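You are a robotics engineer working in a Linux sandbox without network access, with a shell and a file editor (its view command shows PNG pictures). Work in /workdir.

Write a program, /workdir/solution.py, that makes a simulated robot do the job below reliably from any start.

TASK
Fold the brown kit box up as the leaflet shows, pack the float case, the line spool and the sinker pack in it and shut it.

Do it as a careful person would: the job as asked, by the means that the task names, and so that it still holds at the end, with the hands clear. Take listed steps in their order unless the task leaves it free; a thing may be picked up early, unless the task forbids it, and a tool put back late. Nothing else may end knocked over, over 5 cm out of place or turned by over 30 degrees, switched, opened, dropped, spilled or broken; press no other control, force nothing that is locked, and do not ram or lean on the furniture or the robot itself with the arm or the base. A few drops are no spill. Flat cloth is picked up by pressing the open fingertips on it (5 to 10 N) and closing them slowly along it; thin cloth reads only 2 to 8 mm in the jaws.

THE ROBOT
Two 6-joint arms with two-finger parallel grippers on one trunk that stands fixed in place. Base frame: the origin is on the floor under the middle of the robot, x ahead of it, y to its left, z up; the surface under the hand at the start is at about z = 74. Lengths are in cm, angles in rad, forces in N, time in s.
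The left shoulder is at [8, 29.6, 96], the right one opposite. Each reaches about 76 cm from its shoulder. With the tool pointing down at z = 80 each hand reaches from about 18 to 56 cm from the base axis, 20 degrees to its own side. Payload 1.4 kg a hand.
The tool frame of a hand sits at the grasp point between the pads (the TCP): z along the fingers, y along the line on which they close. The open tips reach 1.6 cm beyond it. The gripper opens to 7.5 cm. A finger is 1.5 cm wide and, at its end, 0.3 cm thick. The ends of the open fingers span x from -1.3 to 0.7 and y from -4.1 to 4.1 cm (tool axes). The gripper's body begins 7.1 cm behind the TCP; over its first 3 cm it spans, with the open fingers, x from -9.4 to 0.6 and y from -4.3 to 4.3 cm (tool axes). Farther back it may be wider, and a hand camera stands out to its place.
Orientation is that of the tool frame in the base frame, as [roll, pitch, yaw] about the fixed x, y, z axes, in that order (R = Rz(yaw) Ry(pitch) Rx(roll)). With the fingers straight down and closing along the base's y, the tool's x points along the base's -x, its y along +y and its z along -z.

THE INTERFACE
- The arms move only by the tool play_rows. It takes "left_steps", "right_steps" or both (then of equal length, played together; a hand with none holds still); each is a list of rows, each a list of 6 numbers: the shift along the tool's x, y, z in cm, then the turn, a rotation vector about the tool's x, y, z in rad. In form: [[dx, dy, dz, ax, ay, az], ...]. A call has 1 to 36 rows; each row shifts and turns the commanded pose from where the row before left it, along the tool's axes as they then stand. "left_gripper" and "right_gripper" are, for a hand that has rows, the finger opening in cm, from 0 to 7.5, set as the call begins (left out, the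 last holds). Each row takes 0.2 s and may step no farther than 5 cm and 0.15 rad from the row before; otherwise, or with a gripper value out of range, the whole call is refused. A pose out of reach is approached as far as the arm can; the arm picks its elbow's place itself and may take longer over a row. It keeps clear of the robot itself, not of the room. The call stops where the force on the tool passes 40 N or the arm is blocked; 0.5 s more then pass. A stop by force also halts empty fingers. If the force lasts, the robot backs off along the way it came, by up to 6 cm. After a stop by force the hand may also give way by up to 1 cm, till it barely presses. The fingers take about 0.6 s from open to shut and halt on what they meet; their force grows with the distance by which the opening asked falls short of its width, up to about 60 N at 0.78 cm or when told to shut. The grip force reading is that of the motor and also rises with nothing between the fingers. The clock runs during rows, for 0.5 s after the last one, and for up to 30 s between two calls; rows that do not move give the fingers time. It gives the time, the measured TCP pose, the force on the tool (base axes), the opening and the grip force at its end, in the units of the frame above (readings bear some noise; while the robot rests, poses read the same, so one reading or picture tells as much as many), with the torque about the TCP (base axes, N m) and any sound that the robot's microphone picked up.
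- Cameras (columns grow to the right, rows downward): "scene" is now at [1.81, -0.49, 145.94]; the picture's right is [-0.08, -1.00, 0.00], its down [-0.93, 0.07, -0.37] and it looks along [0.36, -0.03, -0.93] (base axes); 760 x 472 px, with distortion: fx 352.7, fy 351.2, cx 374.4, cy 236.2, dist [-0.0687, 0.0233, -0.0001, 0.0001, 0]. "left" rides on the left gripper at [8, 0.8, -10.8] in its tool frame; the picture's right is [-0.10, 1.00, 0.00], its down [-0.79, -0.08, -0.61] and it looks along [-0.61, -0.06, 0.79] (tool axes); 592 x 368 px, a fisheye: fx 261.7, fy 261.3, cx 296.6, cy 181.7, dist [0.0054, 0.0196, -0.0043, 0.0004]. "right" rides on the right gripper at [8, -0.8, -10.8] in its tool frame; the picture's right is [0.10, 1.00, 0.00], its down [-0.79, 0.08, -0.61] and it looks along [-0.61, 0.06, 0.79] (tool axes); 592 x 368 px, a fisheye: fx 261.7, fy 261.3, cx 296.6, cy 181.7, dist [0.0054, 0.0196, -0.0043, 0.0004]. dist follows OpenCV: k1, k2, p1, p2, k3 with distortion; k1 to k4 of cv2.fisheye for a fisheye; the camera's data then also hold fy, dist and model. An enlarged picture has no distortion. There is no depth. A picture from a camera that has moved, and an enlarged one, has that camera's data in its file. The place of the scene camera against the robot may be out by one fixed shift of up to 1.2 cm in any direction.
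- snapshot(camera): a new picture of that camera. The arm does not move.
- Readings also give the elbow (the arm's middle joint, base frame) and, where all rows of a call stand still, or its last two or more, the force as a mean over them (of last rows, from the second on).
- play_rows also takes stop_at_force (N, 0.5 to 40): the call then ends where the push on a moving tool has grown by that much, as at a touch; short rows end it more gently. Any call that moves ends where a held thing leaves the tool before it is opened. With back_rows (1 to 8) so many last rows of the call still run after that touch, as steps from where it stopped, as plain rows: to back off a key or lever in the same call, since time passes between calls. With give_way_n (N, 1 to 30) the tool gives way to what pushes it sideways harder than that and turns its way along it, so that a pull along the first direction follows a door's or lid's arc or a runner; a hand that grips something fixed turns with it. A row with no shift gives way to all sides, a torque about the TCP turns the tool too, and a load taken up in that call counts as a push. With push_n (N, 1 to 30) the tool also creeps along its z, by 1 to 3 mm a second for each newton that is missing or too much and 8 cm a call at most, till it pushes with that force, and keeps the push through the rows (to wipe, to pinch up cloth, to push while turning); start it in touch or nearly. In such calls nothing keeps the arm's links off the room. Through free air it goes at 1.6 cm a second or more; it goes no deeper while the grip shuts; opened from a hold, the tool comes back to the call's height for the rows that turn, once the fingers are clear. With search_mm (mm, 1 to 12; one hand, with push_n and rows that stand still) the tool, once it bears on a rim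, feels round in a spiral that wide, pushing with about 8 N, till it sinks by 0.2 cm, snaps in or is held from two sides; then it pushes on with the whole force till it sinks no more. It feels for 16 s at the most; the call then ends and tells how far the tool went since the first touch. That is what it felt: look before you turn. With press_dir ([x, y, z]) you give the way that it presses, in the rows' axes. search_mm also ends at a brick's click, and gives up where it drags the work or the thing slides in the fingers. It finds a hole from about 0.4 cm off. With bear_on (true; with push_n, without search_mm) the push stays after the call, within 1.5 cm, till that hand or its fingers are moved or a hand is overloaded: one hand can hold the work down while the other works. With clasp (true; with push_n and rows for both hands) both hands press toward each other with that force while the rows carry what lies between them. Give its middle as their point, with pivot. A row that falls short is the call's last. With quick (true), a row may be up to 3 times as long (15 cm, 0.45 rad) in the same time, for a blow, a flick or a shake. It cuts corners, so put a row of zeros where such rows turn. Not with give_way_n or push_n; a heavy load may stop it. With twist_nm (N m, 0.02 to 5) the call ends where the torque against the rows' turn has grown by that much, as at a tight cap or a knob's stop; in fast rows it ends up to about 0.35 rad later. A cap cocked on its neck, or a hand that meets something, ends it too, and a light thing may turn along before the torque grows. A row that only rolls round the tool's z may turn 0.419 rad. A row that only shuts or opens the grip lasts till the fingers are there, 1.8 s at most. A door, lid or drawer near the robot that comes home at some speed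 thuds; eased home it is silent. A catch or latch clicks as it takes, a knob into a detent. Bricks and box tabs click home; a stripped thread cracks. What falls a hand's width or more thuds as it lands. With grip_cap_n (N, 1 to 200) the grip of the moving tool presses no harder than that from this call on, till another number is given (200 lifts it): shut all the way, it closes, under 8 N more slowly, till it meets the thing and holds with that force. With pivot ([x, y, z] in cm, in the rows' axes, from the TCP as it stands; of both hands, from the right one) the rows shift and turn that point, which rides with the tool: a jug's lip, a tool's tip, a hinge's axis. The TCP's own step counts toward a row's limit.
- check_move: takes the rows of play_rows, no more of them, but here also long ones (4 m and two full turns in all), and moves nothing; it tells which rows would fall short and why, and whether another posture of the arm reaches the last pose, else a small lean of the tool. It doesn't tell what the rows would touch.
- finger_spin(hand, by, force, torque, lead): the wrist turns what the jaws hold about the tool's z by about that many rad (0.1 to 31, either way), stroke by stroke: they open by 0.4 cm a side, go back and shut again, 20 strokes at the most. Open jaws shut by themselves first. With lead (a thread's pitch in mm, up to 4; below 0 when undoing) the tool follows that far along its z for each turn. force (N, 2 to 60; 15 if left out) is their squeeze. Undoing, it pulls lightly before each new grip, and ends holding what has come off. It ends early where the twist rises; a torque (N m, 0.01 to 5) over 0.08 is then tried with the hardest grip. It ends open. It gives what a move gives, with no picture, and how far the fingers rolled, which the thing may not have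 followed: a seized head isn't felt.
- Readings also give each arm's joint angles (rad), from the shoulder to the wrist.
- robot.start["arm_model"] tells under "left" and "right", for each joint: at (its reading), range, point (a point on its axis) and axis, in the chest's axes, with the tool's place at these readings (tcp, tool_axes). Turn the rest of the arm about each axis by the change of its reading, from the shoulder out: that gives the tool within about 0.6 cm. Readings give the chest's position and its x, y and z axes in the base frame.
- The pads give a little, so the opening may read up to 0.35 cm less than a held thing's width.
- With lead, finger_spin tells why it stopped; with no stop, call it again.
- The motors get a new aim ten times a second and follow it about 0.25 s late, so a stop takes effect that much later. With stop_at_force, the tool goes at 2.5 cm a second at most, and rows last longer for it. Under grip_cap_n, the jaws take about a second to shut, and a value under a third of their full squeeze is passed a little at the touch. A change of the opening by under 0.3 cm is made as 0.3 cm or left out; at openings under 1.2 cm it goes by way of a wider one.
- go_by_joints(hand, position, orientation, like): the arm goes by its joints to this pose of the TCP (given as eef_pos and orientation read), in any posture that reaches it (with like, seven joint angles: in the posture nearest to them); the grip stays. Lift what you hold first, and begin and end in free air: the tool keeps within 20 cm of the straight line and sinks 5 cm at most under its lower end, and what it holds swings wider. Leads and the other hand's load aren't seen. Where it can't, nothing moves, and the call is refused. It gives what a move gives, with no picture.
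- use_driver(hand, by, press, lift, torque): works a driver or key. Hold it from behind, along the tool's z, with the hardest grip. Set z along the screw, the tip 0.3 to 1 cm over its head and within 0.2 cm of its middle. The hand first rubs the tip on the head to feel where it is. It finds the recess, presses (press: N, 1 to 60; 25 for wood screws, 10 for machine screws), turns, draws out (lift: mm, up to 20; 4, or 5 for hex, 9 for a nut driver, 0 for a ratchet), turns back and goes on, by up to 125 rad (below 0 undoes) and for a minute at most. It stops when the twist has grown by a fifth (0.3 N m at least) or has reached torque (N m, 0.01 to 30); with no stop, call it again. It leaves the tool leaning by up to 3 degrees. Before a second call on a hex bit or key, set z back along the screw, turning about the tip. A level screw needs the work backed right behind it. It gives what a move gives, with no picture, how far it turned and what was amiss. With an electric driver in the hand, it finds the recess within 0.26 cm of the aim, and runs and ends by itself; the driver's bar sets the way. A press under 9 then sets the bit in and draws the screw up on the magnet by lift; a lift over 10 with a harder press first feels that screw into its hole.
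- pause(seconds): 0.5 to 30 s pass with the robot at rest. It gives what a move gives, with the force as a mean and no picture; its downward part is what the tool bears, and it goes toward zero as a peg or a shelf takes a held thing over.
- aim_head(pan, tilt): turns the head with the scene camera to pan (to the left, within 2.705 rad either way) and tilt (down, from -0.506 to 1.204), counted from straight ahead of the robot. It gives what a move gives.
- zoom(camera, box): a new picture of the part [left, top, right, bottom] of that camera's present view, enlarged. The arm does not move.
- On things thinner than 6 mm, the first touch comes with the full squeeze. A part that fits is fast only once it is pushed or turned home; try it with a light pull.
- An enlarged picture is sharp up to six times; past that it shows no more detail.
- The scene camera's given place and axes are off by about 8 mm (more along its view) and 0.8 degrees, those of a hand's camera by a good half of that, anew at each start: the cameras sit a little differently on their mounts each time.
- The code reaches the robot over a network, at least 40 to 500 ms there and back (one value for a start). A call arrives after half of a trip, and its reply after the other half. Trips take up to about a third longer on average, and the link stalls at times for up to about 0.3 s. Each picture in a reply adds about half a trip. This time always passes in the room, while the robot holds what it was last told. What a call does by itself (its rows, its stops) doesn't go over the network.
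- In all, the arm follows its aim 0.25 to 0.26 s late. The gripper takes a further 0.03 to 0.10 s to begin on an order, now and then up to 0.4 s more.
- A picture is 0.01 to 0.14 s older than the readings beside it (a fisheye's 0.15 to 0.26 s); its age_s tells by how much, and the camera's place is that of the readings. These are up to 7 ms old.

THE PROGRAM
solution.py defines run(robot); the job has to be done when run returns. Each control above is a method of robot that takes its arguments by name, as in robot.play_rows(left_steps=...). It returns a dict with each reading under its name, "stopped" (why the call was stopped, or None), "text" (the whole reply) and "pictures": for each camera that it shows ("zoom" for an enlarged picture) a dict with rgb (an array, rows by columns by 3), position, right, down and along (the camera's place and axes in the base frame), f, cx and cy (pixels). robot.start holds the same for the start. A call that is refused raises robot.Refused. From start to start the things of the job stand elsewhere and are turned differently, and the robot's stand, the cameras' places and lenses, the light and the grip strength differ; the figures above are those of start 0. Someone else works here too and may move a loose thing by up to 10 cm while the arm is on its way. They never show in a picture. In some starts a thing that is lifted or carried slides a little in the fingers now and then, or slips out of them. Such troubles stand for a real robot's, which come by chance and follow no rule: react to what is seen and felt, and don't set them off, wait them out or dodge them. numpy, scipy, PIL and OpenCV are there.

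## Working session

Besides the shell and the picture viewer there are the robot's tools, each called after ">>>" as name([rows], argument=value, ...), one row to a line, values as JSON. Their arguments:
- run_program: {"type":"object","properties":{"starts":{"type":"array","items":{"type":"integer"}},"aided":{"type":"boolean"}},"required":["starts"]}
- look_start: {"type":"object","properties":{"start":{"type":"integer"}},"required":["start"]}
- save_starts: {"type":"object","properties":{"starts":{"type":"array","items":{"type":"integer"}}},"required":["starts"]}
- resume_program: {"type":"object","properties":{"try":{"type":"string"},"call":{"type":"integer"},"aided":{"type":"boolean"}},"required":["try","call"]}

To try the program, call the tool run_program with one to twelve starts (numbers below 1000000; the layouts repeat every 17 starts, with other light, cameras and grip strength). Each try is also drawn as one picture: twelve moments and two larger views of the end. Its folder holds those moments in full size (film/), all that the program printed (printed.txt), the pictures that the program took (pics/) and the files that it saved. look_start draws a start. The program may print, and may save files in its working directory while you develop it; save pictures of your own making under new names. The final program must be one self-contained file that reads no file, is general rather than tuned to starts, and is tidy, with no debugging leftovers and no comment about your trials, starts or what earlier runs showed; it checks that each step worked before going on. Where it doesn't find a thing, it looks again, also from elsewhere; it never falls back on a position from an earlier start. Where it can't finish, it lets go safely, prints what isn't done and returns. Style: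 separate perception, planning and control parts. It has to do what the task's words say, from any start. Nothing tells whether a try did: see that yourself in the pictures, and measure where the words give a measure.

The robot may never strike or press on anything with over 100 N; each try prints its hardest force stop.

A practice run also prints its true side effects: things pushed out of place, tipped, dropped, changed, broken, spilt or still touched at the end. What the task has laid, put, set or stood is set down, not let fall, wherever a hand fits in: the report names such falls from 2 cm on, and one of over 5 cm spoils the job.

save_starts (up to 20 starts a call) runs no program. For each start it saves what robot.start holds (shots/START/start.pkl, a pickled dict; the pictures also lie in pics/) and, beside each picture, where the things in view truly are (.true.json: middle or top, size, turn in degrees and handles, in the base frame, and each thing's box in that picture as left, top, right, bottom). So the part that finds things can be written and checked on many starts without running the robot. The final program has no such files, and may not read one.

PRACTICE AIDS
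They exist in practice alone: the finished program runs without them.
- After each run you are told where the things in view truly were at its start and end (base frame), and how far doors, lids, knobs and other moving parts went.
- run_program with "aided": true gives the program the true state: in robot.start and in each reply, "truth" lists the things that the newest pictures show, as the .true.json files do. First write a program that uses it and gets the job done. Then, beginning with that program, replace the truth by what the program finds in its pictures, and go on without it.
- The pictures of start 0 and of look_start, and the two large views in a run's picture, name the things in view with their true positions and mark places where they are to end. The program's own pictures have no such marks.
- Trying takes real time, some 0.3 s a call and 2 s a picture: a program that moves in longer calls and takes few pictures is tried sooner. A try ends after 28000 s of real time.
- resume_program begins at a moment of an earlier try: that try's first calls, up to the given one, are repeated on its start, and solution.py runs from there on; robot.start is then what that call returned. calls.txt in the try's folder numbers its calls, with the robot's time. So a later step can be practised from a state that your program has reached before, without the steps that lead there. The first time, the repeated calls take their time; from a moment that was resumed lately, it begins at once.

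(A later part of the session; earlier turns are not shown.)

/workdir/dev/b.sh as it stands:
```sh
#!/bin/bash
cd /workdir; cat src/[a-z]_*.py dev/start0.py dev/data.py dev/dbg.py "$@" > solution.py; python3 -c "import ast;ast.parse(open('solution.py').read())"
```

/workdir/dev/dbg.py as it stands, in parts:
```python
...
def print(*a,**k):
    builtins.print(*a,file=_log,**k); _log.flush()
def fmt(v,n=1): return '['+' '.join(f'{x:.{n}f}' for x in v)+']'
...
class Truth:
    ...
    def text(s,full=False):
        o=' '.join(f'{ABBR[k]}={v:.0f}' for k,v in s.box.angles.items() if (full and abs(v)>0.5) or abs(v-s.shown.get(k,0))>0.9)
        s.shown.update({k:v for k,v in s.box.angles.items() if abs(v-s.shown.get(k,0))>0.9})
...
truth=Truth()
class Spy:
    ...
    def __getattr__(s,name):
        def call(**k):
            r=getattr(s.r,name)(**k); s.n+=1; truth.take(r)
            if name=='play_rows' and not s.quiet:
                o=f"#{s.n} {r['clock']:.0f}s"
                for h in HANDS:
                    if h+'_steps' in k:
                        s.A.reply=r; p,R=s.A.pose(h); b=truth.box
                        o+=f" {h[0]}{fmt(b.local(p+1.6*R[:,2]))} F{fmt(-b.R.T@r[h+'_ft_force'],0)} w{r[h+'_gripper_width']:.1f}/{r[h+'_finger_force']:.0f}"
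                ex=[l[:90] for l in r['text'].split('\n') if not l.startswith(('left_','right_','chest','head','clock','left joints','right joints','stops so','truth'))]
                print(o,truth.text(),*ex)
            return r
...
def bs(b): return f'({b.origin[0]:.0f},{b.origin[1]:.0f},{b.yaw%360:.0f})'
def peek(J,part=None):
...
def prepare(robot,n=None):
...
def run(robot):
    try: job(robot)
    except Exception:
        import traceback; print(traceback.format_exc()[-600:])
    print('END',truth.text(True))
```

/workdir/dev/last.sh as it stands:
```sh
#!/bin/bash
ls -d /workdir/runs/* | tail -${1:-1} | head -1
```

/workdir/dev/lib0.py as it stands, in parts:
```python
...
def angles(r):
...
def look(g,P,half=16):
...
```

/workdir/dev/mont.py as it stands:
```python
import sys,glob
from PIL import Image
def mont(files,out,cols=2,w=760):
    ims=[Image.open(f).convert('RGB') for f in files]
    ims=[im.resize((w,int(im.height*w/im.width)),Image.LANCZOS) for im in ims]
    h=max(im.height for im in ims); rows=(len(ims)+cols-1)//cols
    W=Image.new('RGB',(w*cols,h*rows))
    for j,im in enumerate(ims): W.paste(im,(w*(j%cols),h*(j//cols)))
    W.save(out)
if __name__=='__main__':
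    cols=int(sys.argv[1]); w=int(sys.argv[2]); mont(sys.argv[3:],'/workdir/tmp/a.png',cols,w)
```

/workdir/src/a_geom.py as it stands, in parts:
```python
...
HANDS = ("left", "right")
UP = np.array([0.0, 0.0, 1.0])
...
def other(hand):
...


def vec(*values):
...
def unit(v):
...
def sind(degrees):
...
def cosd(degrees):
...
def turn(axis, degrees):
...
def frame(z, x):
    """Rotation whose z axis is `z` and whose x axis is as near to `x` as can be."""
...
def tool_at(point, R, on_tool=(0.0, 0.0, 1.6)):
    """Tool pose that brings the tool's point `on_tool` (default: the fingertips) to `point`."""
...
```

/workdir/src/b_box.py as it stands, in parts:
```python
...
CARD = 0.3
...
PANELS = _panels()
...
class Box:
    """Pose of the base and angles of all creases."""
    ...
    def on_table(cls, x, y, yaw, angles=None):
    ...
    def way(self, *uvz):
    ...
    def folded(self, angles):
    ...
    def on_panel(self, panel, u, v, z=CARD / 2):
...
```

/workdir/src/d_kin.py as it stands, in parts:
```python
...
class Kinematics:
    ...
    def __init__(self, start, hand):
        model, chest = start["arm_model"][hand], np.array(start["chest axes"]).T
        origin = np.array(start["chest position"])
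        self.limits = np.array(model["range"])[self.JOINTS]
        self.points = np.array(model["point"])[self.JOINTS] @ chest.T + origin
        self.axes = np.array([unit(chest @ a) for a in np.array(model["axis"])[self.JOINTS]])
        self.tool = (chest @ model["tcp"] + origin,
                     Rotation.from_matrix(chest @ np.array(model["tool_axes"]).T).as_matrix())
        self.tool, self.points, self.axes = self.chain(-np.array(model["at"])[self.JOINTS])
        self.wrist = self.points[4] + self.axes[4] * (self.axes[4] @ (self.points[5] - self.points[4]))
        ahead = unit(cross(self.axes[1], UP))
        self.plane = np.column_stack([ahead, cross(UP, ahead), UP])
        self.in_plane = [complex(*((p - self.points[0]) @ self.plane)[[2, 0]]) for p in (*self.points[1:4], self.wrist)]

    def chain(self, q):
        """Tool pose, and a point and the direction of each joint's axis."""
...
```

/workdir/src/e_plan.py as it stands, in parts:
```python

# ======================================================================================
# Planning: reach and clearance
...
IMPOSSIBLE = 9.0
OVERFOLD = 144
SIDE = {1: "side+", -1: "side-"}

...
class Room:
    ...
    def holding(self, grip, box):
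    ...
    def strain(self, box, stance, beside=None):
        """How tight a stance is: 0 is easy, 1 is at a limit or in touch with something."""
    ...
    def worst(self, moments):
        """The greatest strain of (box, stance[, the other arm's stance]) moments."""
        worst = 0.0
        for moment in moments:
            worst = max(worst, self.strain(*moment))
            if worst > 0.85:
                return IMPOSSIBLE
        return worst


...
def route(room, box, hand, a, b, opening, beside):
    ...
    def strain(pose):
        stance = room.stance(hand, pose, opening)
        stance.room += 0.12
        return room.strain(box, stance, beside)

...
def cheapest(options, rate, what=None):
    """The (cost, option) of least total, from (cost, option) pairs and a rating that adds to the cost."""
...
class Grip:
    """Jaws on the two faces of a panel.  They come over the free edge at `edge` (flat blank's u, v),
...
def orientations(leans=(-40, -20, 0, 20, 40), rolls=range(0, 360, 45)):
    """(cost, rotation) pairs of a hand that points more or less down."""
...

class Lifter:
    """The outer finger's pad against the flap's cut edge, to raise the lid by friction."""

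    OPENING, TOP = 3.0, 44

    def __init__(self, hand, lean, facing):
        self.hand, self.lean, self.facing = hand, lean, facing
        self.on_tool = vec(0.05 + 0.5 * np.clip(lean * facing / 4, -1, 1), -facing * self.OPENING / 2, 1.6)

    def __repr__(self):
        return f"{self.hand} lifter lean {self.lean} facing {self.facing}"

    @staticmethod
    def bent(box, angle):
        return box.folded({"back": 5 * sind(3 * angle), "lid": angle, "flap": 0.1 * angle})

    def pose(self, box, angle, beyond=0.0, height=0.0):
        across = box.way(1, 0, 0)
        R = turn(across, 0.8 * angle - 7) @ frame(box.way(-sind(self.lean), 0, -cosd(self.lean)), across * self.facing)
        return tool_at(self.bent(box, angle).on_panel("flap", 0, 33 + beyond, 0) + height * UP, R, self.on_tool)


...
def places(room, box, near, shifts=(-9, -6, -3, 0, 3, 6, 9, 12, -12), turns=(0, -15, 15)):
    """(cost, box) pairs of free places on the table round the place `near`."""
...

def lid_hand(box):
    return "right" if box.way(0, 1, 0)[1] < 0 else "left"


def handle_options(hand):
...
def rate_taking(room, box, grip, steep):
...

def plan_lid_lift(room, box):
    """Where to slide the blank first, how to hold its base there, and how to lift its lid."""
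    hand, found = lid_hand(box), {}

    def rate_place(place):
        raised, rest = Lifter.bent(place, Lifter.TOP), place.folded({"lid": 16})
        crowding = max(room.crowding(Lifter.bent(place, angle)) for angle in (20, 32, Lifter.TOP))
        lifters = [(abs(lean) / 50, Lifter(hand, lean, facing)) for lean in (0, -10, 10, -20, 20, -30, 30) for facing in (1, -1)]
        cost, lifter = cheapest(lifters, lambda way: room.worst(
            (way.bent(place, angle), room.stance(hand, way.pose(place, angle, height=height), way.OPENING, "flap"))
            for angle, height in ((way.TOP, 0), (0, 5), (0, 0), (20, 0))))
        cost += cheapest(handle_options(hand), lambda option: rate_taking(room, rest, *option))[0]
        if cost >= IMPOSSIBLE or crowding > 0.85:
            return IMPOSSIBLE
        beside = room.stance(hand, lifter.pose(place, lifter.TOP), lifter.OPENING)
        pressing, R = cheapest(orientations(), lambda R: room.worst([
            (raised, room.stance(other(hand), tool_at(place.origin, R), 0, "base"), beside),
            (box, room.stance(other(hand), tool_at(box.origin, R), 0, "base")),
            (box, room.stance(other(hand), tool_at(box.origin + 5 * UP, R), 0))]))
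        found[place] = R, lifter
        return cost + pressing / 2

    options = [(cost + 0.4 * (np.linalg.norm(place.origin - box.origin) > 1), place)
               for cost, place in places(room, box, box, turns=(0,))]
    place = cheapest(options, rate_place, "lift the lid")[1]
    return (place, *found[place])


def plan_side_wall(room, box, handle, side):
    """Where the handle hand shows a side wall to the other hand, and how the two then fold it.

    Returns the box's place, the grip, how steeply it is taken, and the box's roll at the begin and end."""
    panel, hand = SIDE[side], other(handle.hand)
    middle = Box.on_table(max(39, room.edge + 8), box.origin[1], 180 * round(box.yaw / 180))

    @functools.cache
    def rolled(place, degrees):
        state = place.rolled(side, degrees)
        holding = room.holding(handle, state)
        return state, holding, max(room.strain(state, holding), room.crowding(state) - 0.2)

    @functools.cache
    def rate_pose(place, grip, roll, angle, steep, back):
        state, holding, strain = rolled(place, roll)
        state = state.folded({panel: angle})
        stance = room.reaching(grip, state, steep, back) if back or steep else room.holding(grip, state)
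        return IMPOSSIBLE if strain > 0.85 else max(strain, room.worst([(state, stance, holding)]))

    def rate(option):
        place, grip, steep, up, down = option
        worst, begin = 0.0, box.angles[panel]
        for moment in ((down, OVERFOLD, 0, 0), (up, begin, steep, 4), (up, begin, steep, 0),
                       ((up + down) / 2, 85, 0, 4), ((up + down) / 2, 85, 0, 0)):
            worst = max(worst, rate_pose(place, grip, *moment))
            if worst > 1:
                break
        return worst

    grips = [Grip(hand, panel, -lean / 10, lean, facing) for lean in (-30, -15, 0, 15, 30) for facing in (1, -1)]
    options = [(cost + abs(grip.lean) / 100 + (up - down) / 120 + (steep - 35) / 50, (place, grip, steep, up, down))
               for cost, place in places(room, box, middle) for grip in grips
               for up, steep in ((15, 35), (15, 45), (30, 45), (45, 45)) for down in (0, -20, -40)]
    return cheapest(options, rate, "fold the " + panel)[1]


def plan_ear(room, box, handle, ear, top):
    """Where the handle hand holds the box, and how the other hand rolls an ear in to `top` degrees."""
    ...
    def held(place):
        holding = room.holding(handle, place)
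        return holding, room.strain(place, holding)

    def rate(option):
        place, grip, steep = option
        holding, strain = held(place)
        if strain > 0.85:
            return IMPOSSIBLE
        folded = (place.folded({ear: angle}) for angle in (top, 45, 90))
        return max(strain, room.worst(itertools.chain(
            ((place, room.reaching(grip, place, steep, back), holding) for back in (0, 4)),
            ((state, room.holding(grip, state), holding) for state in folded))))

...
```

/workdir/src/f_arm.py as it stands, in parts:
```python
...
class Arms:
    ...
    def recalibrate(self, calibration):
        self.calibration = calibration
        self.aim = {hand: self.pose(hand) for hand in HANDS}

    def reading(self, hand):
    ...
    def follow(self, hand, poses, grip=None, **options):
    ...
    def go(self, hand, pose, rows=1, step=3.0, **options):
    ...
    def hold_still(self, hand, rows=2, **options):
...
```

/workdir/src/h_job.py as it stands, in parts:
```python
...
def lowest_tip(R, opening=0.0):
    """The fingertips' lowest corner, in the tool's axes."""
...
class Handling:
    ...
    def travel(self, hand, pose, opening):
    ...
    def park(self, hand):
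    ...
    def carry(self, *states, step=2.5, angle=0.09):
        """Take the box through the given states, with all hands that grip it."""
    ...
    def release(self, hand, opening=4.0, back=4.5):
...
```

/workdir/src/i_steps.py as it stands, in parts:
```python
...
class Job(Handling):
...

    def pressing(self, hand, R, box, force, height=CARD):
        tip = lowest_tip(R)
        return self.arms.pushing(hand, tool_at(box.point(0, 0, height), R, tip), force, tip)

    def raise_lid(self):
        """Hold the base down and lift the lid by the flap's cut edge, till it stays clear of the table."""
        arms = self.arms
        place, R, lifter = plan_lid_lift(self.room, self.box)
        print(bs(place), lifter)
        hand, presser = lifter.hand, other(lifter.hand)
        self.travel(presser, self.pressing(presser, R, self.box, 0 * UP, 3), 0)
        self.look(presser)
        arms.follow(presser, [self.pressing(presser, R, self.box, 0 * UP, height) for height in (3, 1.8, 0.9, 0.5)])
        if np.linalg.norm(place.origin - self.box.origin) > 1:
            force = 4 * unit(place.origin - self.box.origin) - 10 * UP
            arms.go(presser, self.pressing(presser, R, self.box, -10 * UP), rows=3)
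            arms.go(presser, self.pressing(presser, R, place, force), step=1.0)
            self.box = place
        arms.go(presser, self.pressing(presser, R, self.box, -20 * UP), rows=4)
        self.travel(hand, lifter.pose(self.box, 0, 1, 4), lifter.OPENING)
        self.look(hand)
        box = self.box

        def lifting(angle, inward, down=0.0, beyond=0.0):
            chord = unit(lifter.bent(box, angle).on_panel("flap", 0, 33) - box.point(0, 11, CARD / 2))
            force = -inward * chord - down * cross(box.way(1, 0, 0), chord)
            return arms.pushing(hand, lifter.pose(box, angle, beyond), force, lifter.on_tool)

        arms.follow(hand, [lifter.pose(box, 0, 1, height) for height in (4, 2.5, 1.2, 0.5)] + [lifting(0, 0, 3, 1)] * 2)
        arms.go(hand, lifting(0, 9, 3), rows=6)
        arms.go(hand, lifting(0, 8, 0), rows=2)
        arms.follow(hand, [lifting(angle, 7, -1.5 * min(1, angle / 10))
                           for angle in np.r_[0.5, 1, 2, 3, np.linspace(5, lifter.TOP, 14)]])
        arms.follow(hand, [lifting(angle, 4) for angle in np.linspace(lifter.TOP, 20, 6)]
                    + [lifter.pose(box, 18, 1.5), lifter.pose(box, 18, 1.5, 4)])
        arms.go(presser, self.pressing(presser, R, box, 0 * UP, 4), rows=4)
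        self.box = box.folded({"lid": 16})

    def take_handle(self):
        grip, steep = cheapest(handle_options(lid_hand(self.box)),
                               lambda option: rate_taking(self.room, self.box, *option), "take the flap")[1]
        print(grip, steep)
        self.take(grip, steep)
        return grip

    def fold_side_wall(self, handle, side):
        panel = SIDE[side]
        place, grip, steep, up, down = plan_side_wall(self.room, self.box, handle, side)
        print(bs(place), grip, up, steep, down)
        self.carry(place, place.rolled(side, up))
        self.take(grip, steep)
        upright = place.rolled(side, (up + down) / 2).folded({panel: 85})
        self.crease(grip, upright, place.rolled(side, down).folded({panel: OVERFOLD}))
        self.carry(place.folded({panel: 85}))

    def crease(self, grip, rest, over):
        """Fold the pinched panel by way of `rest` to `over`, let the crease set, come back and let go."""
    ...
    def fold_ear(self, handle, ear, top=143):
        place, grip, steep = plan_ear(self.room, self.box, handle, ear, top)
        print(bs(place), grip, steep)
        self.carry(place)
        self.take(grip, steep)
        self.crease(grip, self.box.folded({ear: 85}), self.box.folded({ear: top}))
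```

```bash
cd /workdir; python3 - <<'E'
p='/workdir/src/e_plan.py'; s=open(p).read()
i=s.index('class Lifter'); j=s.index('# ======',i)
s=s[:i]+'''class Fork:
    """A hand on the box's middle line whose jaws close along v; it leans by `lean` toward +u."""

    def __init__(self, hand, lean, facing):
        self.hand, self.lean, self.facing = hand, lean, facing

    def __repr__(self):
        return f"{self.hand} fork lean {self.lean} facing {self.facing}"

    @classmethod
    def options(cls, hand):
        return [(abs(lean) / 50, cls(hand, lean, facing)) for lean in range(-30, 31, 10) for facing in (1, -1)]

    def on_tool(self, toward_lid):
        """The lower corner of a fingertip that stands so far from the middle of the jaws."""
        return vec(0.05 + 0.5 * np.clip(self.lean * self.facing / 4, -1, 1), -self.facing * toward_lid, 1.6)

    def pose(self, box, point, tilt, toward_lid):
        """The pose with that fingertip at `point`, the hand tilted toward the front by `tilt`."""
        across = box.way(1, 0, 0)
        R = turn(across, tilt) @ frame(box.way(-sind(self.lean), 0, -cosd(self.lean)), across * self.facing)
        return tool_at(point, R, self.on_tool(toward_lid))


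class Lift:
    """Raises an end of the flat blank by friction, with the outer finger's pad against the cut edge."""

    OPENING = 3.0

    def __init__(self, fork):
        self.fork, self.on_tool = fork, fork.on_tool(self.END * self.OPENING / 2)

    def pose(self, box, angle, beyond=0.0, height=0.0):
        point = self.bent(box, angle).on_panel(self.PANEL, 0, self.edge(angle) + self.END * beyond, 0)
        return self.fork.pose(box, point + height * UP, self.tilt(angle), self.END * self.OPENING / 2)

    def moments(self, room, box, beside=None):
        for angle, height in ((self.TOP, 0), (0, 5), (0, 0), (self.TOP / 2, 0)):
            stance = room.stance(self.fork.hand, self.pose(box, angle, height=height), self.OPENING, self.PANEL, "top")
            yield self.bent(box, angle), stance, beside


class LidLift(Lift):
    PANEL, END, TOP, LET_GO = "flap", 1, 44, 18

    @staticmethod
    def bent(box, angle):
        return box.folded({"back": 5 * sind(3 * angle), "lid": angle, "flap": 0.1 * angle})

    @staticmethod
    def edge(angle):
        return 33.0

    @staticmethod
    def tilt(angle):
        return 0.8 * angle - 7

    @staticmethod
    def push(angle):
        """The force along the panel, and that across it."""
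        return 7, 1.5 * min(1, angle / 10)


class FrontLift(Lift):
    PANEL, END, TOP, LET_GO = "inner", -1, 112, 58

    @staticmethod
    def bent(box, angle):
        bend = np.interp(angle, (0, 20, 100, 112), (0, 6, 10, 22))
        return box.folded({"front": angle - bend, "top": bend, "inner": bend})

    @staticmethod
    def edge(angle):
        return np.interp(angle, (20, 80), (-18.93, -17.7))

    @staticmethod
    def tilt(angle):
        return 12

    @staticmethod
    def push(angle):
        return np.interp(angle, (0, 10, 30, 70), (8, 6, 3, 0)), np.interp(angle, (0, 15, 100, 112), (0, 3, 4, 7))


class RollOver:
    """Rolls the inner wall over with one finger, while the other finger comes to back the front wall."""

    OPENING, CONTACT = 4.8, -17.1

    def __init__(self, fork):
        self.fork, self.on_tool = fork, fork.on_tool(self.OPENING / 2 + 0.2)

    @staticmethod
    def bent(box, share):
        """From the box as it stands (0), by the upright front wall (1), to the level inner wall (2)."""
        ends = {"front": (90, 90), "top": (15, 45), "inner": (15, 45)}
        return box.folded({name: np.interp(share, (0, 1, 2), (box.angles[name], *ends[name])) for name in ends})

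    def pose(self, box, share, off=0.0):
        point = self.bent(box, share).on_panel("inner", 0, self.CONTACT, -off)
        return self.fork.pose(box, point, np.interp(share, (1, 2), (42, 30)), self.OPENING / 2 + 0.2)

    def astride(self, box, tilt, height, opening):
        return self.fork.pose(box, box.point(0, -8.3, height), tilt, -opening / 2)

    def moments(self, room, box, beside=None):
        hand, walls = self.fork.hand, ("inner", "top", "front")
        yield self.bent(box, 2), room.stance(hand, self.astride(box, 0, 2.3, 3.5), 3.5, *walls), beside
        for share, off in ((0, 3), (1, 0), (2, 0)):
            yield self.bent(box, share), room.stance(hand, self.pose(box, share, off), self.OPENING, *walls), beside


'''+s[j:]
i=s.index('def plan_lid_lift'); j=s.index('def plan_side_wall')
s=s[:i]+'''def pressing(room, hand, box, R, height=0.0):
    return room.stance(hand, tool_at(box.point(0, 0, height), R), 0, "base")


def plan_lid_lift(room, box):
    """Where to slide the blank first, how to hold its base there, and how to lift its lid."""
    hand, found = lid_hand(box), {}

    def rate_place(place):
        crowding = max(room.crowding(LidLift.bent(place, angle)) for angle in (20, 32, LidLift.TOP))
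        cost, fork = cheapest(Fork.options(hand), lambda fork: room.worst(LidLift(fork).moments(room, place)))
        cost += cheapest(handle_options(hand), lambda option: rate_taking(room, place.folded({"lid": 17}), *option))[0]
        if cost >= IMPOSSIBLE or crowding > 0.85:
            return IMPOSSIBLE
        raised, beside, _ = next(LidLift(fork).moments(room, place))
        effort, R = cheapest(orientations(), lambda R: room.worst(
            [(raised, pressing(room, other(hand), place, R), beside),
             *((box, pressing(room, other(hand), box, R, height)) for height in (0, 5))]))
        found[place] = R, LidLift(fork)
        return cost + effort / 2

    options = [(cost + 0.4 * (np.linalg.norm(place.origin - box.origin) > 1), place)
               for cost, place in places(room, box, box, turns=(0,))]
    place = cheapest(options, rate_place, "lift the lid")[1]
    return (place, *found[place])


def plan_front(room, box, hand, options):
    """At which of the places, and how, a hand folds the front wall while the other holds the base down."""
    found = {}

    def rate_place(place):
        raised = place.folded({"front": 50, "top": 5, "inner": 5})
        cost, fork = cheapest(Fork.options(hand), lambda fork: room.worst(
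            itertools.chain(RollOver(fork).moments(room, raised), FrontLift(fork).moments(room, place))))
        if fork is None:
            return IMPOSSIBLE
        near = [next(RollOver(fork).moments(room, raised)), next(FrontLift(fork).moments(room, place))]
        effort, R = cheapest(orientations(), lambda R: room.worst(
            [*((state, pressing(room, other(hand), place, R), beside) for state, beside, _ in near),
             (place, pressing(room, other(hand), place, R, 7))]))
        found[place] = R, fork
        return cost + effort / 2

    place = cheapest(options, rate_place, "fold the front wall")[1]
    return (place, *found[place])


'''+s[j:]
s=s.replace('''SIDE = {1''','''CARRIED = {"back": 0, "lid": 20, "flap": 32}       # the lid's posture while the flap serves as a handle
LOWERED = {"back": 0, "lid": 4, "flap": 44}
SIDE = {1''')
s=s.replace('''def lid_hand(box):''','''def middle(room, box):
    """The place at which both hands reach the box best."""
    return Box.on_table(max(39, room.edge + 8), box.origin[1], 180 * round(box.yaw / 180))


def lid_hand(box):''')
s=s.replace("    middle = Box.on_table(max(39, room.edge + 8), box.origin[1], 180 * round(box.yaw / 180))\n","")
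s=s.replace("places(room, box, middle","places(room, box, middle(room, box)")
open(p,'w').write(s)

p='/workdir/src/i_steps.py'; s=open(p).read()
i=s.index('    def pressing('); j=s.index('    def take_handle')
s=s[:i]+'''    def pressing(self, hand, R, box, force, height=CARD):
        tip = lowest_tip(R)
        return self.arms.pushing(hand, tool_at(box.point(0, 0, height), R, tip), force, tip)

    def hold_down(self, hand, R, place=None):
        """Press on the middle of the base, after sliding the box to `place`."""
        arms, high = self.arms, 3 if self.box.angles["side+"] < 20 else 6
        self.travel(hand, self.pressing(hand, R, self.box, 0 * UP, high), 0)
        self.look(hand)
        arms.follow(hand, [self.pressing(hand, R, self.box, 0 * UP, height) for height in (high, 3, 1.8, 0.9, 0.5)])
        if place and np.linalg.norm(place.origin - self.box.origin) > 1.5:
            force = 4 * unit(place.origin - self.box.origin) - 10 * UP
            arms.go(hand, self.pressing(hand, R, self.box, -10 * UP), rows=3)
            arms.go(hand, self.pressing(hand, R, place, force), step=1.0)
            self.box = place
        arms.go(hand, self.pressing(hand, R, self.box, -22 * UP), rows=4)

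    def let_up(self, hand, R):
        self.arms.follow(hand, [self.pressing(hand, R, self.box, 0 * UP, height) for height in (0.5, 2, 5)])

    def lift_end(self, lift, hold=0.0):
        arms, hand = self.arms, lift.fork.hand
        self.travel(hand, lift.pose(self.box, 0, 1, 4), lift.OPENING)
        self.look(hand)
        box = self.box

        def lifting(angle, along, across, beyond=0.0):
            R = lift.bent(box, angle).place(PANELS[lift.PANEL][0])[1]
            return arms.pushing(hand, lift.pose(box, angle, beyond), R @ vec(0, -lift.END * along, across), lift.on_tool)

        arms.follow(hand, [lift.pose(box, 0, 1, height) for height in (4, 2.5, 1.2, 0.5)] + [lifting(0, 0, -3, 1)] * 2)
        arms.go(hand, lifting(0, 9, -3), rows=6)
        arms.go(hand, lifting(0, 8, 0), rows=2)
        for part in np.array_split(np.r_[0.5, 1, 2, 3, np.linspace(5, lift.TOP, 20)], 4):
            arms.follow(hand, [lifting(angle, *lift.push(angle)) for angle in part])
        if hold:
            arms.robot.pause(seconds=hold)
        arms.follow(hand, [lifting(angle, lift.push(angle)[0] / 2, 0) for angle in np.linspace(lift.TOP, lift.LET_GO + 2, 8)]
                    + [lift.pose(box, lift.LET_GO, 1.5), lift.pose(box, lift.LET_GO, 1.5, 4)])
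        self.box = lift.bent(box, lift.LET_GO)

    def raise_lid(self):
        """Hold the base down and lift the lid by the flap's cut edge, till it stays clear of the table."""
        place, R, lift = plan_lid_lift(self.room, self.box)
        print(bs(place), lift.fork)
        self.hold_down(other(lift.fork.hand), R, place)
        self.lift_end(lift)
        self.let_up(other(lift.fork.hand), R)

    def roll_over(self, way):
        arms, hand = self.arms, way.fork.hand
        self.travel(hand, way.pose(self.box, 0, 3), way.OPENING)
        self.look(hand)
        box = self.box

        def pushing(share):
            normal = way.bent(box, share).place("inner")[1][:, 2]
            force = np.interp(share, (0, 0.3, 0.9, 1.2, 2), (0, 2, 4, 8, 11))
            return arms.pushing(hand, way.pose(box, share), force * normal, way.on_tool)

        arms.follow(hand, [way.pose(box, 0, off) for off in (3, 2, 1)])
        for part in np.array_split(np.linspace(0, 2, 24), 6):
            arms.follow(hand, [pushing(share) for share in part])
        self.look(hand)
        for tilt, height, opening in ((30, 3.6, 4.2), (20, 3.0, 3.8), (10, 2.6, 3.4), (0, 2.3, 3.0)):
            arms.go(hand, arms.pushing(hand, way.astride(box, tilt, height, opening), box.way(0, 2, -7)), rows=3, grip=opening)
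        self.look(hand)
        for opening in (2.0, 1.3, 0):
            arms.go(hand, way.astride(box, 0, 2.3, max(opening, 1)), rows=3, grip=opening)
        arms.hold_still(hand, 2)
        arms.hold_still(hand, 2, grip=3.5)
        arms.go(hand, way.astride(box, 0, 9, 1))

    def fold_front(self, handle):
        hand = other(handle.hand)
        box = self.box.folded(LOWERED)
        options = [(cost + self.room.worst([(place, self.room.holding(handle, place))]), place)
                   for cost, place in places(self.room, box, middle(self.room, box), (-6, -3, 0, 3, 6))]
        place, R, fork = plan_front(self.room, box, hand, options)
        print(bs(place), fork)
        self.carry(place, place.folded({"lid": 12, "flap": 32}))
        self.release(handle.hand)
        self.look()
        self.hold_down(handle.hand, R)
        self.lift_end(FrontLift(fork), 4)
        self.look()
        self.roll_over(RollOver(fork))
        self.let_up(handle.hand, R)

'''+s[j:]
s=s.replace("plan_side_wall(self.room, self.box, handle, side)","plan_side_wall(self.room, self.box.folded(CARRIED), handle, side)")
s=s.replace("plan_ear(self.room, self.box, handle, ear, top)",'plan_ear(self.room, self.box.folded(LOWERED), handle, ear, top)')
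open(p,'w').write(s)
E
cat > dev/x7.py <<'E'
def job(robot):
    J=prepare(robot,3); A=J.arms
    g=J.grips['right']=Grip('right','flap',0,0,1)
    A.robot.quiet=True
    for ear in ('back ear+','back ear-'): J.fold_ear(g,ear); J.look(); print(A.robot.n,truth.text(True))
    A.robot.quiet=False
    J.fold_front(g)
    for h in HANDS: J.park(h)
    J.look(); peek(J)
E
dev/b.sh dev/x7.py; sed -n '/^def plan_ear/,/^def plan_views/p' src/e_plan.py | head -8; cat runs/032_start3/calls.txt | sed -n '95,101p' | cut -c1-100
```

```text
def plan_ear(room, box, handle, ear, top):
    """Where the handle hand holds the box, and how the other hand rolls an ear in to `top` degrees."""
    hand = other(handle.hand)
    away = np.sign(PANELS[ear][2] @ cross(vec(*PANELS[ear][1][:1], 0, 0), UP))

    @functools.cache
    def held(place):
        holding = room.holding(handle, place)
95 215.5 s play_rows
96 223.1 s pause
97 226.1 s play_rows
98 227.2 s play_rows
99 228.4 s play_rows
100 228.5 s snapshot
101 229.6 s play_rows
```

>>> resume_program(try="032_start3", call=100, aided=true)

```text
start 3: the program ran to its end; ended at 263 s after 14 calls; force stops 0; side effects: kit box flap is still touched; picture: runs/033_start3/film.png
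truly, at the start (base frame, cm): brown kit box middle [42.4, -0.3, 74.1], turned 169.0 degrees; float case middle [44.1, 27.2, 74.9], turned 6.0 degrees; brown kit box inside top [42.4, -0.4, 74.3], turned 169.0 degrees; line spool middle [57.7, 24.4, 74.8], turned -103.0 degrees; sinker pack middle [47.7, -41.4, 74.9], turned -96.0 degrees; brown kit box right back ear middle [29.3, -8.5, 74.1], turned to 0.0 degrees (shut 90.0, open 0.0); brown kit box back wall middle [40.3, -10.8, 74.1], turned to -0.0 degrees (shut 90.0, open 0.0); brown kit box right lid wing middle [28.2, -19.1, 74.1], turned to 0.0 degrees (shut 90.0, open 0.0); brown kit box right side middle [31.4, 2.0, 74.1], turned to 0.0 degrees (shut 90.0, open 0.0); brown kit box lid middle [38.2, -20.8, 74.1], turned to 0.0 degrees (shut 90.0, open 0.0); brown kit box left back ear middle [51.3, -13.0, 74.1], turned to 0.0 degrees (shut 90.0, open 0.0); brown kit box left lid wing middle [48.1, -23.1, 74.1], turned to 0.0 degrees (shut 90.0, open 0.0); brown kit box lid flap middle [36.3, -30.3, 74.1], turned to 0.0 degrees (shut 90.0, open 0.0); brown kit box left side middle [53.4, -2.5, 74.1], turned to 0.0 degrees (shut 90.0, open 0.0); brown kit box right front ear middle [33.6, 12.5, 74.1], turned to -0.0 degrees (shut 90.0, open 0.0); brown kit box front wall middle [44.5, 10.2, 74.1], turned to -0.0 degrees (shut 90.0, open 0.0)
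truly, at the end (base frame, cm): brown kit box middle [41.1, 1.5, 74.3], turned 178.0 degrees; float case middle [44.1, 27.2, 74.9], turned 6.0 degrees; brown kit box inside top [41.1, 1.4, 74.4], turned 178.0 degrees; line spool middle [57.7, 24.4, 74.8], turned -103.0 degrees; sinker pack middle [47.7, -41.4, 74.9], turned -96.0 degrees; brown kit box lid flap middle [40.0, -28.3, 77.9], turned to 38.8 degrees (shut 90.0, open 0.0); brown kit box right back ear middle [34.5, -6.3, 77.4], turned to 84.7 degrees (shut 90.0, open 0.0); brown kit box back wall middle [40.7, -9.2, 74.2], turned to -2.0 degrees (shut 90.0, open 0.0); brown kit box right side middle [32.0, 1.9, 76.8], turned to 79.1 degrees (shut 90.0, open 0.0); brown kit box lid middle [40.4, -19.3, 75.3], turned to 9.8 degrees (shut 90.0, open 0.0); brown kit box left side middle [50.0, 1.2, 76.8], turned to 83.8 degrees (shut 90.0, open 0.0); brown kit box left back ear middle [49.7, -9.4, 76.8], turned to -1.0 degrees (shut 90.0, open 0.0); brown kit box right front ear middle [35.1, 9.9, 77.3], turned to 83.8 degrees (shut 90.0, open 0.0); brown kit box right lid wing middle [30.2, -19.2, 75.4], turned to 1.4 degrees (shut 90.0, open 0.0); brown kit box left front ear middle [47.4, 9.5, 77.0], turned to 84.0 degrees (shut 90.0, open 0.0); brown kit box left lid wing middle [50.5, -20.0, 75.3], turned to -0.0 degrees (shut 90.0, open 0.0)
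truly, parts that move: brown kit box right back ear turns from 90 (shut) to 0 (open) degrees: 0 at the start, -6.8 to 143.7 on the way, 84.7 at the end; brown kit box back wall turns from 90 (shut) to 0 (open) degrees: -0 at the start, -2.1 to 1.9 on the way, -2 at the end; brown kit box right lid wing turns from 90 (shut) to 0 (open) degrees: 0 at the start, 0 to 1.6 on the way, 1.4 at the end; brown kit box right side turns from 90 (shut) to 0 (open) degrees: 0 at the start, 0 to 139.1 on the way, 79.1 at the end; brown kit box lid turns from 90 (shut) to 0 (open) degrees: 0 at the start, 0 to 28.3 on the way, 9.8 at the end; brown kit box left back ear turns from 90 (shut) to 0 (open) degrees: 0 at the start, -13 to 1.3 on the way, -1 at the end; brown kit box left lid wing turns from 90 (shut) to 0 (open) degrees: 0 at the start, 0 to 0 on the way, -0 at the end; brown kit box lid flap turns from 90 (shut) to 0 (open) degrees: 0 at the start, 0 to 39.3 on the way, 38.8 at the end
```

```bash
cd /workdir; D=$(dev/last.sh); grep -v ^CAL $D/log.txt | cut -c1-150
```

```text
(39,0,180) left back ear+ along -0.2 lean -0.0 facing 1.0 0
12 B=-2 L=10 fl=37 s+=79 w+=1 fe+=84 be+=85 s-=84 fe-=84 be-=-1 B[40.4 1.2]179/1
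(40,1,179) left back ear- along 0.2 lean 0.0 facing -1.0 0
^^^^^^^^^^^^^^^^^^^^^^^^^^^^^^^^^^^^^^^^^^^^^^^^^^^^^^^^^^^
  File "solution.py", line 1062, in travel
    self.arms.follow(hand, path + [pose], opening, grip_cap_n=200)
    ~~~~~~~~~~~~~~~~^^^^^^^^^^^^^^^^^^^^^^^^^^^^^^^^^^^^^^^^^^^^^^
  File "solution.py", line 1005, in follow
    self.play({hand: poses}, None if grip is None else {hand: grip}, **options)
    ~~~~~~~~~^^^^^^^^^^^^^^^^^^^^^^^^^^^^^^^^^^^^^^^^^^^^^^^^^^^^^^^^^^^^^^^^^^
  File "solution.py", line 1002, in play
    raise Stopped(self.reply["stopped"] or f"{short[0]} hand out of reach")
<run_path>.Stopped: left hand out of reach

END B=-2 L=10 fl=39 s+=79 w+=1 fe+=84 be+=85 s-=84 fe-=84 be-=-1 B[41.1 1.5]178/1
```

```bash
cd /workdir; python3 - <<'E'
p='/workdir/dev/dbg.py'; s=open(p).read()
s=s.replace("""            return r
        return call""","""            bad=[l for l in r['text'].split('\\n') if 'out of reach' in l or l.startswith('stopped')]
            if bad: print('   !!',s.n,*[l[:400] for l in bad],*[fmt(r[h+'_joint angles'],2) for h in HANDS if h+'_steps' in k])
            return r
        return call""")
s=s.replace("if not l.startswith(('left_',","if 'out of reach' not in l and not l.startswith(('stopped','left_',")
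s=s.replace("print(traceback.format_exc()[-600:])","print(*[l.strip()[:110] for l in traceback.format_exc().split('\\n')[-40:] if l.startswith('  File') or not l.startswith(' ')][-7:],sep='\\n')")
open(p,'w').write(s)
E
dev/b.sh dev/x7.py; tail -4 runs/033_start3/calls.txt | cut -c1-300; python3 dev/mont.py 3 500 runs/033_start3/film/*1[012]*.png 2>&1 | tail -1; ls runs/033_start3/film
```

```text
111 257.6 s play_rows
112 257.7 s snapshot
113 258.9 s play_rows
114 262.8 s play_rows
00_112s.png
01_119s.png
02_134s.png
03_144s.png
04_155s.png
05_176s.png
06_187s.png
07_208s.png
08_223s.png
09_228s.png
10_258s.png
11_263s.png
```

>>> resume_program(try="032_start3", call=100, aided=true)

```text
start 3: the program ran to its end; ended at 263 s after 14 calls; force stops 0; side effects: kit box flap is still touched; picture: runs/034_start3/film.png
truly, at the start (base frame, cm): brown kit box middle [42.4, -0.3, 74.1], turned 169.0 degrees; float case middle [44.1, 27.2, 74.9], turned 6.0 degrees; brown kit box inside top [42.4, -0.4, 74.3], turned 169.0 degrees; line spool middle [57.7, 24.4, 74.8], turned -103.0 degrees; sinker pack middle [47.7, -41.4, 74.9], turned -96.0 degrees; brown kit box right back ear middle [29.3, -8.5, 74.1], turned to 0.0 degrees (shut 90.0, open 0.0); brown kit box back wall middle [40.3, -10.8, 74.1], turned to -0.0 degrees (shut 90.0, open 0.0); brown kit box right lid wing middle [28.2, -19.1, 74.1], turned to 0.0 degrees (shut 90.0, open 0.0); brown kit box right side middle [31.4, 2.0, 74.1], turned to 0.0 degrees (shut 90.0, open 0.0); brown kit box lid middle [38.2, -20.8, 74.1], turned to 0.0 degrees (shut 90.0, open 0.0); brown kit box left back ear middle [51.3, -13.0, 74.1], turned to 0.0 degrees (shut 90.0, open 0.0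); brown kit box left lid wing middle [48.1, -23.1, 74.1], turned to 0.0 degrees (shut 90.0, open 0.0); brown kit box lid flap middle [36.3, -30.3, 74.1], turned to 0.0 degrees (shut 90.0, open 0.0); brown kit box left side middle [53.4, -2.5, 74.1], turned to 0.0 degrees (shut 90.0, open 0.0); brown kit box right front ear middle [33.6, 12.5, 74.1], turned to -0.0 degrees (shut 90.0, open 0.0); brown kit box front wall middle [44.5, 10.2, 74.1], turned to -0.0 degrees (shut 90.0, open 0.0)
truly, at the end (base frame, cm): brown kit box middle [41.3, 1.7, 74.2], turned 178.0 degrees; float case middle [44.1, 27.2, 74.9], turned 6.0 degrees; brown kit box inside top [41.2, 1.5, 74.4], turned 178.0 degrees; line spool middle [57.7, 24.4, 74.8], turned -103.0 degrees; sinker pack middle [47.7, -41.4, 74.9], turned -96.0 degrees; brown kit box lid flap middle [40.2, -28.1, 77.8], turned to 38.8 degrees (shut 90.0, open 0.0); brown kit box right back ear middle [34.6, -6.1, 77.3], turned to 84.7 degrees (shut 90.0, open 0.0); brown kit box back wall middle [40.9, -9.0, 74.2], turned to -2.0 degrees (shut 90.0, open 0.0); brown kit box lid middle [40.5, -19.1, 75.2], turned to 9.4 degrees (shut 90.0, open 0.0); brown kit box right side middle [32.1, 2.0, 76.7], turned to 79.2 degrees (shut 90.0, open 0.0); brown kit box left side middle [50.2, 1.4, 76.8], turned to 83.8 degrees (shut 90.0, open 0.0); brown kit box left back ear middle [49.8, -9.3, 76.8], turned to -1.0 degrees (shut 90.0, open 0.0); brown kit box right lid wing middle [30.3, -19.1, 75.3], turned to 1.4 degrees (shut 90.0, open 0.0); brown kit box left lid wing middle [50.7, -19.8, 75.2], turned to -0.0 degrees (shut 90.0, open 0.0); brown kit box right front ear middle [35.3, 10.1, 77.2], turned to 83.8 degrees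 (shut 90.0, open 0.0); brown kit box left front ear middle [47.6, 9.6, 77.0], turned to 84.0 degrees (shut 90.0, open 0.0)
truly, parts that move: brown kit box right back ear turns from 90 (shut) to 0 (open) degrees: 0 at the start, -1.6 to 143.7 on the way, 84.7 at the end; brown kit box back wall turns from 90 (shut) to 0 (open) degrees: -0 at the start, -2 to -0 on the way, -2 at the end; brown kit box right lid wing turns from 90 (shut) to 0 (open) degrees: 0 at the start, 0 to 1.4 on the way, 1.4 at the end; brown kit box right side turns from 90 (shut) to 0 (open) degrees: 0 at the start, 0 to 81 on the way, 79.2 at the end; brown kit box lid turns from 90 (shut) to 0 (open) degrees: 0 at the start, 0 to 28.3 on the way, 9.4 at the end; brown kit box left back ear turns from 90 (shut) to 0 (open) degrees: 0 at the start, -1 to 0 on the way, -1 at the end; brown kit box left lid wing turns from 90 (shut) to 0 (open) degrees: 0 at the start, 0 to 0 on the way, -0 at the end; brown kit box lid flap turns from 90 (shut) to 0 (open) degrees: 0 at the start, 0 to 38.8 on the way, 38.8 at the end
```

```bash
cd /workdir; D=$(dev/last.sh); grep '!!' $D/log.txt
```

```text
   !! 14 left hand out of reach, approached as far as the arm can: row 15 (row 15: joint 4 at its end (1 is at the shoulder); short by 3.9 cm and 0.035 rad) [0.79 1.35 0.00 0.32 1.54 1.50 -0.65]
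```

```bash
cd /workdir; python3 - <<'E'
p='/workdir/src/e_plan.py'; s=open(p).read()
s=s.replace("        stance.room += 0.12\n","        stance.room *= 2.5\n")
s=s.replace('''        """The greatest strain of (box, stance[, the other arm's stance]) moments."""''','''        """The cost of the tightest of several (box, stance[, the other arm's stance]) moments."""''')
s=s.replace("""                return IMPOSSIBLE
        return worst
""","""                return IMPOSSIBLE
        return worst + 2 * worst ** 3
""")
s=s.replace("            if worst > 1:\n","            if worst >= IMPOSSIBLE:\n")
s=s.replace("return IMPOSSIBLE if strain > 0.85 else max(strain, room.worst(","return IMPOSSIBLE if strain >= IMPOSSIBLE else max(strain, room.worst(")
s=s.replace("max(room.strain(state, holding), room.crowding(state) - 0.2)","max(room.worst([(state, holding)]), IMPOSSIBLE * (room.crowding(state) > 1))")
s=s.replace("return holding, room.strain(place, holding)","return holding, room.worst([(place, holding)])").replace("""        if strain > 0.85:
            return IMPOSSIBLE
        folded""","""        if strain >= IMPOSSIBLE:
            return IMPOSSIBLE
        folded""")
open(p,'w').write(s)
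p='/workdir/src/d_kin.py'; s=open(p).read()
s=s.replace("""self.limits = np.array(model["range"])[self.JOINTS]""","""self.limits = self.ranges = np.array(model["range"])[self.JOINTS]""")
open(p,'w').write(s)
p='/workdir/src/f_arm.py'; s=open(p).read()
s=s.replace("""        self.aim = {hand: self.pose(hand) for hand in HANDS}
""","""        for hand, kinematics in self.kinematics.items():
            self.aim[hand], kinematics.limits = self.pose(hand), kinematics.ranges + calibration[hand].zeros[:, None]
""")
open(p,'w').write(s)
p='/workdir/src/i_steps.py'; s=open(p).read()
s=s.replace("""        self.crease(grip, self.box.folded({ear: 85}), self.box.folded({ear: top}))""","""        box = self.box.folded({PANELS[ear][0]: 88})
        self.crease(grip, box.folded({ear: 85}), box.folded({ear: top}))""")
open(p,'w').write(s)
E
dev/b.sh dev/x7.py
```

```text
(no output)
```

>>> resume_program(try="032_start3", call=100, aided=true)

```text
start 3: the program ran to its end; ended at 259 s after 13 calls; force stops 0; side effects: kit box flap is still touched; picture: runs/035_start3/film.png
truly, at the start (base frame, cm): brown kit box middle [42.4, -0.3, 74.1], turned 169.0 degrees; float case middle [44.1, 27.2, 74.9], turned 6.0 degrees; brown kit box inside top [42.4, -0.4, 74.3], turned 169.0 degrees; line spool middle [57.7, 24.4, 74.8], turned -103.0 degrees; sinker pack middle [47.7, -41.4, 74.9], turned -96.0 degrees; brown kit box right back ear middle [29.3, -8.5, 74.1], turned to 0.0 degrees (shut 90.0, open 0.0); brown kit box back wall middle [40.3, -10.8, 74.1], turned to -0.0 degrees (shut 90.0, open 0.0); brown kit box right lid wing middle [28.2, -19.1, 74.1], turned to 0.0 degrees (shut 90.0, open 0.0); brown kit box right side middle [31.4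, 2.0, 74.1], turned to 0.0 degrees (shut 90.0, open 0.0); brown kit box lid middle [38.2, -20.8, 74.1], turned to 0.0 degrees (shut 90.0, open 0.0); brown kit box left back ear middle [51.3, -13.0, 74.1], turned to 0.0 degrees (shut 90.0, open 0.0); brown kit box left lid wing middle [48.1, -23.1, 74.1], turned to 0.0 degrees (shut 90.0, open 0.0); brown kit box lid flap middle [36.3, -30.3, 74.1], turned to 0.0 degrees (shut 90.0, open 0.0); brown kit box left side middle [53.4, -2.5, 74.1], turned to 0.0 degrees (shut 90.0, open 0.0); brown kit box right front ear middle [33.6, 12.5, 74.1], turned to -0.0 degrees (shut 90.0, open 0.0); brown kit box front wall middle [44.5, 10.2, 74.1], turned to -0.0 degrees (shut 90.0, open 0.0)
truly, at the end (base frame, cm): brown kit box middle [41.4, 1.5, 74.2], turned 178.0 degrees; float case middle [44.1, 27.2, 74.9], turned 6.0 degrees; brown kit box inside top [41.4, 1.3, 74.4], turned 178.0 degrees; sinker pack middle [47.7, -41.4, 74.9], turned -96.0 degrees; brown kit box lid flap middle [40.3, -28.4, 77.7], turned to 39.2 degrees (shut 90.0, open 0.0); brown kit box right back ear middle [34.9, -6.4, 77.2], turned to 84.5 degrees (shut 90.0, open 0.0); brown kit box lid middle [40.6, -19.4, 75.2], turned to 9.2 degrees (shut 90.0, open 0.0); brown kit box right side middle [32.4, 1.8, 76.8], turned to 82.2 degrees (shut 90.0, open 0.0); brown kit box back wall middle [41.0, -9.2, 74.2], turned to -2.0 degrees (shut 90.0, open 0.0); brown kit box right lid wing middle [30.4, -19.3, 75.3], turned to 1.4 degrees (shut 90.0, open 0.0); brown kit box left lid wing middle [50.7, -20.1, 75.2], turned to -0.0 degrees (shut 90.0, open 0.0); brown kit box left back ear middle [50.0, -9.5, 76.8], turned to -1.0 degrees (shut 90.0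, open 0.0); brown kit box right front ear middle [35.6, 9.9, 77.1], turned to 83.8 degrees (shut 90.0, open 0.0); brown kit box left side middle [50.3, 1.2, 76.8], turned to 83.8 degrees (shut 90.0, open 0.0); brown kit box left front ear middle [47.7, 9.4, 77.0], turned to 84.0 degrees (shut 90.0, open 0.0); brown kit box front wall middle [41.8, 12.2, 74.2], turned to 0.4 degrees (shut 90.0, open 0.0)
truly, parts that move: brown kit box right back ear turns from 90 (shut) to 0 (open) degrees: 0 at the start, -1.4 to 143.4 on the way, 84.5 at the end; brown kit box back wall turns from 90 (shut) to 0 (open) degrees: -0 at the start, -2 to -0 on the way, -2 at the end; brown kit box right lid wing turns from 90 (shut) to 0 (open) degrees: 0 at the start, 0 to 1.4 on the way, 1.4 at the end; brown kit box right side turns from 90 (shut) to 0 (open) degrees: 0 at the start, 0 to 86.6 on the way, 82.2 at the end; brown kit box lid turns from 90 (shut) to 0 (open) degrees: 0 at the start, 0 to 28.3 on the way, 9.2 at the end; brown kit box left back ear turns from 90 (shut) to 0 (open) degrees: 0 at the start, -1 to 0 on the way, -1 at the end; brown kit box left lid wing turns from 90 (shut) to 0 (open) degrees: 0 at the start, 0 to 0 on the way, -0 at the end; brown kit box lid flap turns from 90 (shut) to 0 (open) degrees: 0 at the start, 0 to 39.2 on the way, 39.2 at the end
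```

```bash
cd /workdir; D=$(dev/last.sh); grep -v ^CAL $D/log.txt | cut -c1-150
```

```text
(39,0,180) left back ear+ along -0.2 lean -0.0 facing 1.0 0
12 B=-2 L=11 fl=36 s+=82 w+=1 fe+=84 be+=85 s-=84 fe-=84 be-=-1 B[40.6 1.2]179
(41,1,179) left back ear- along 0.2 lean 0.0 facing -1.0 0
File "solution.py", line 1339, in job
File "solution.py", line 1244, in fold_ear
File "solution.py", line 1090, in take
File "solution.py", line 1062, in travel
File "solution.py", line 569, in route
<run_path>.Trouble: no free way for the left hand

END B=-2 L=9 fl=39 s+=82 w+=1 fe+=84 be+=84 s-=84 fe-=84 be-=-1 B[41.4 1.5]178
```

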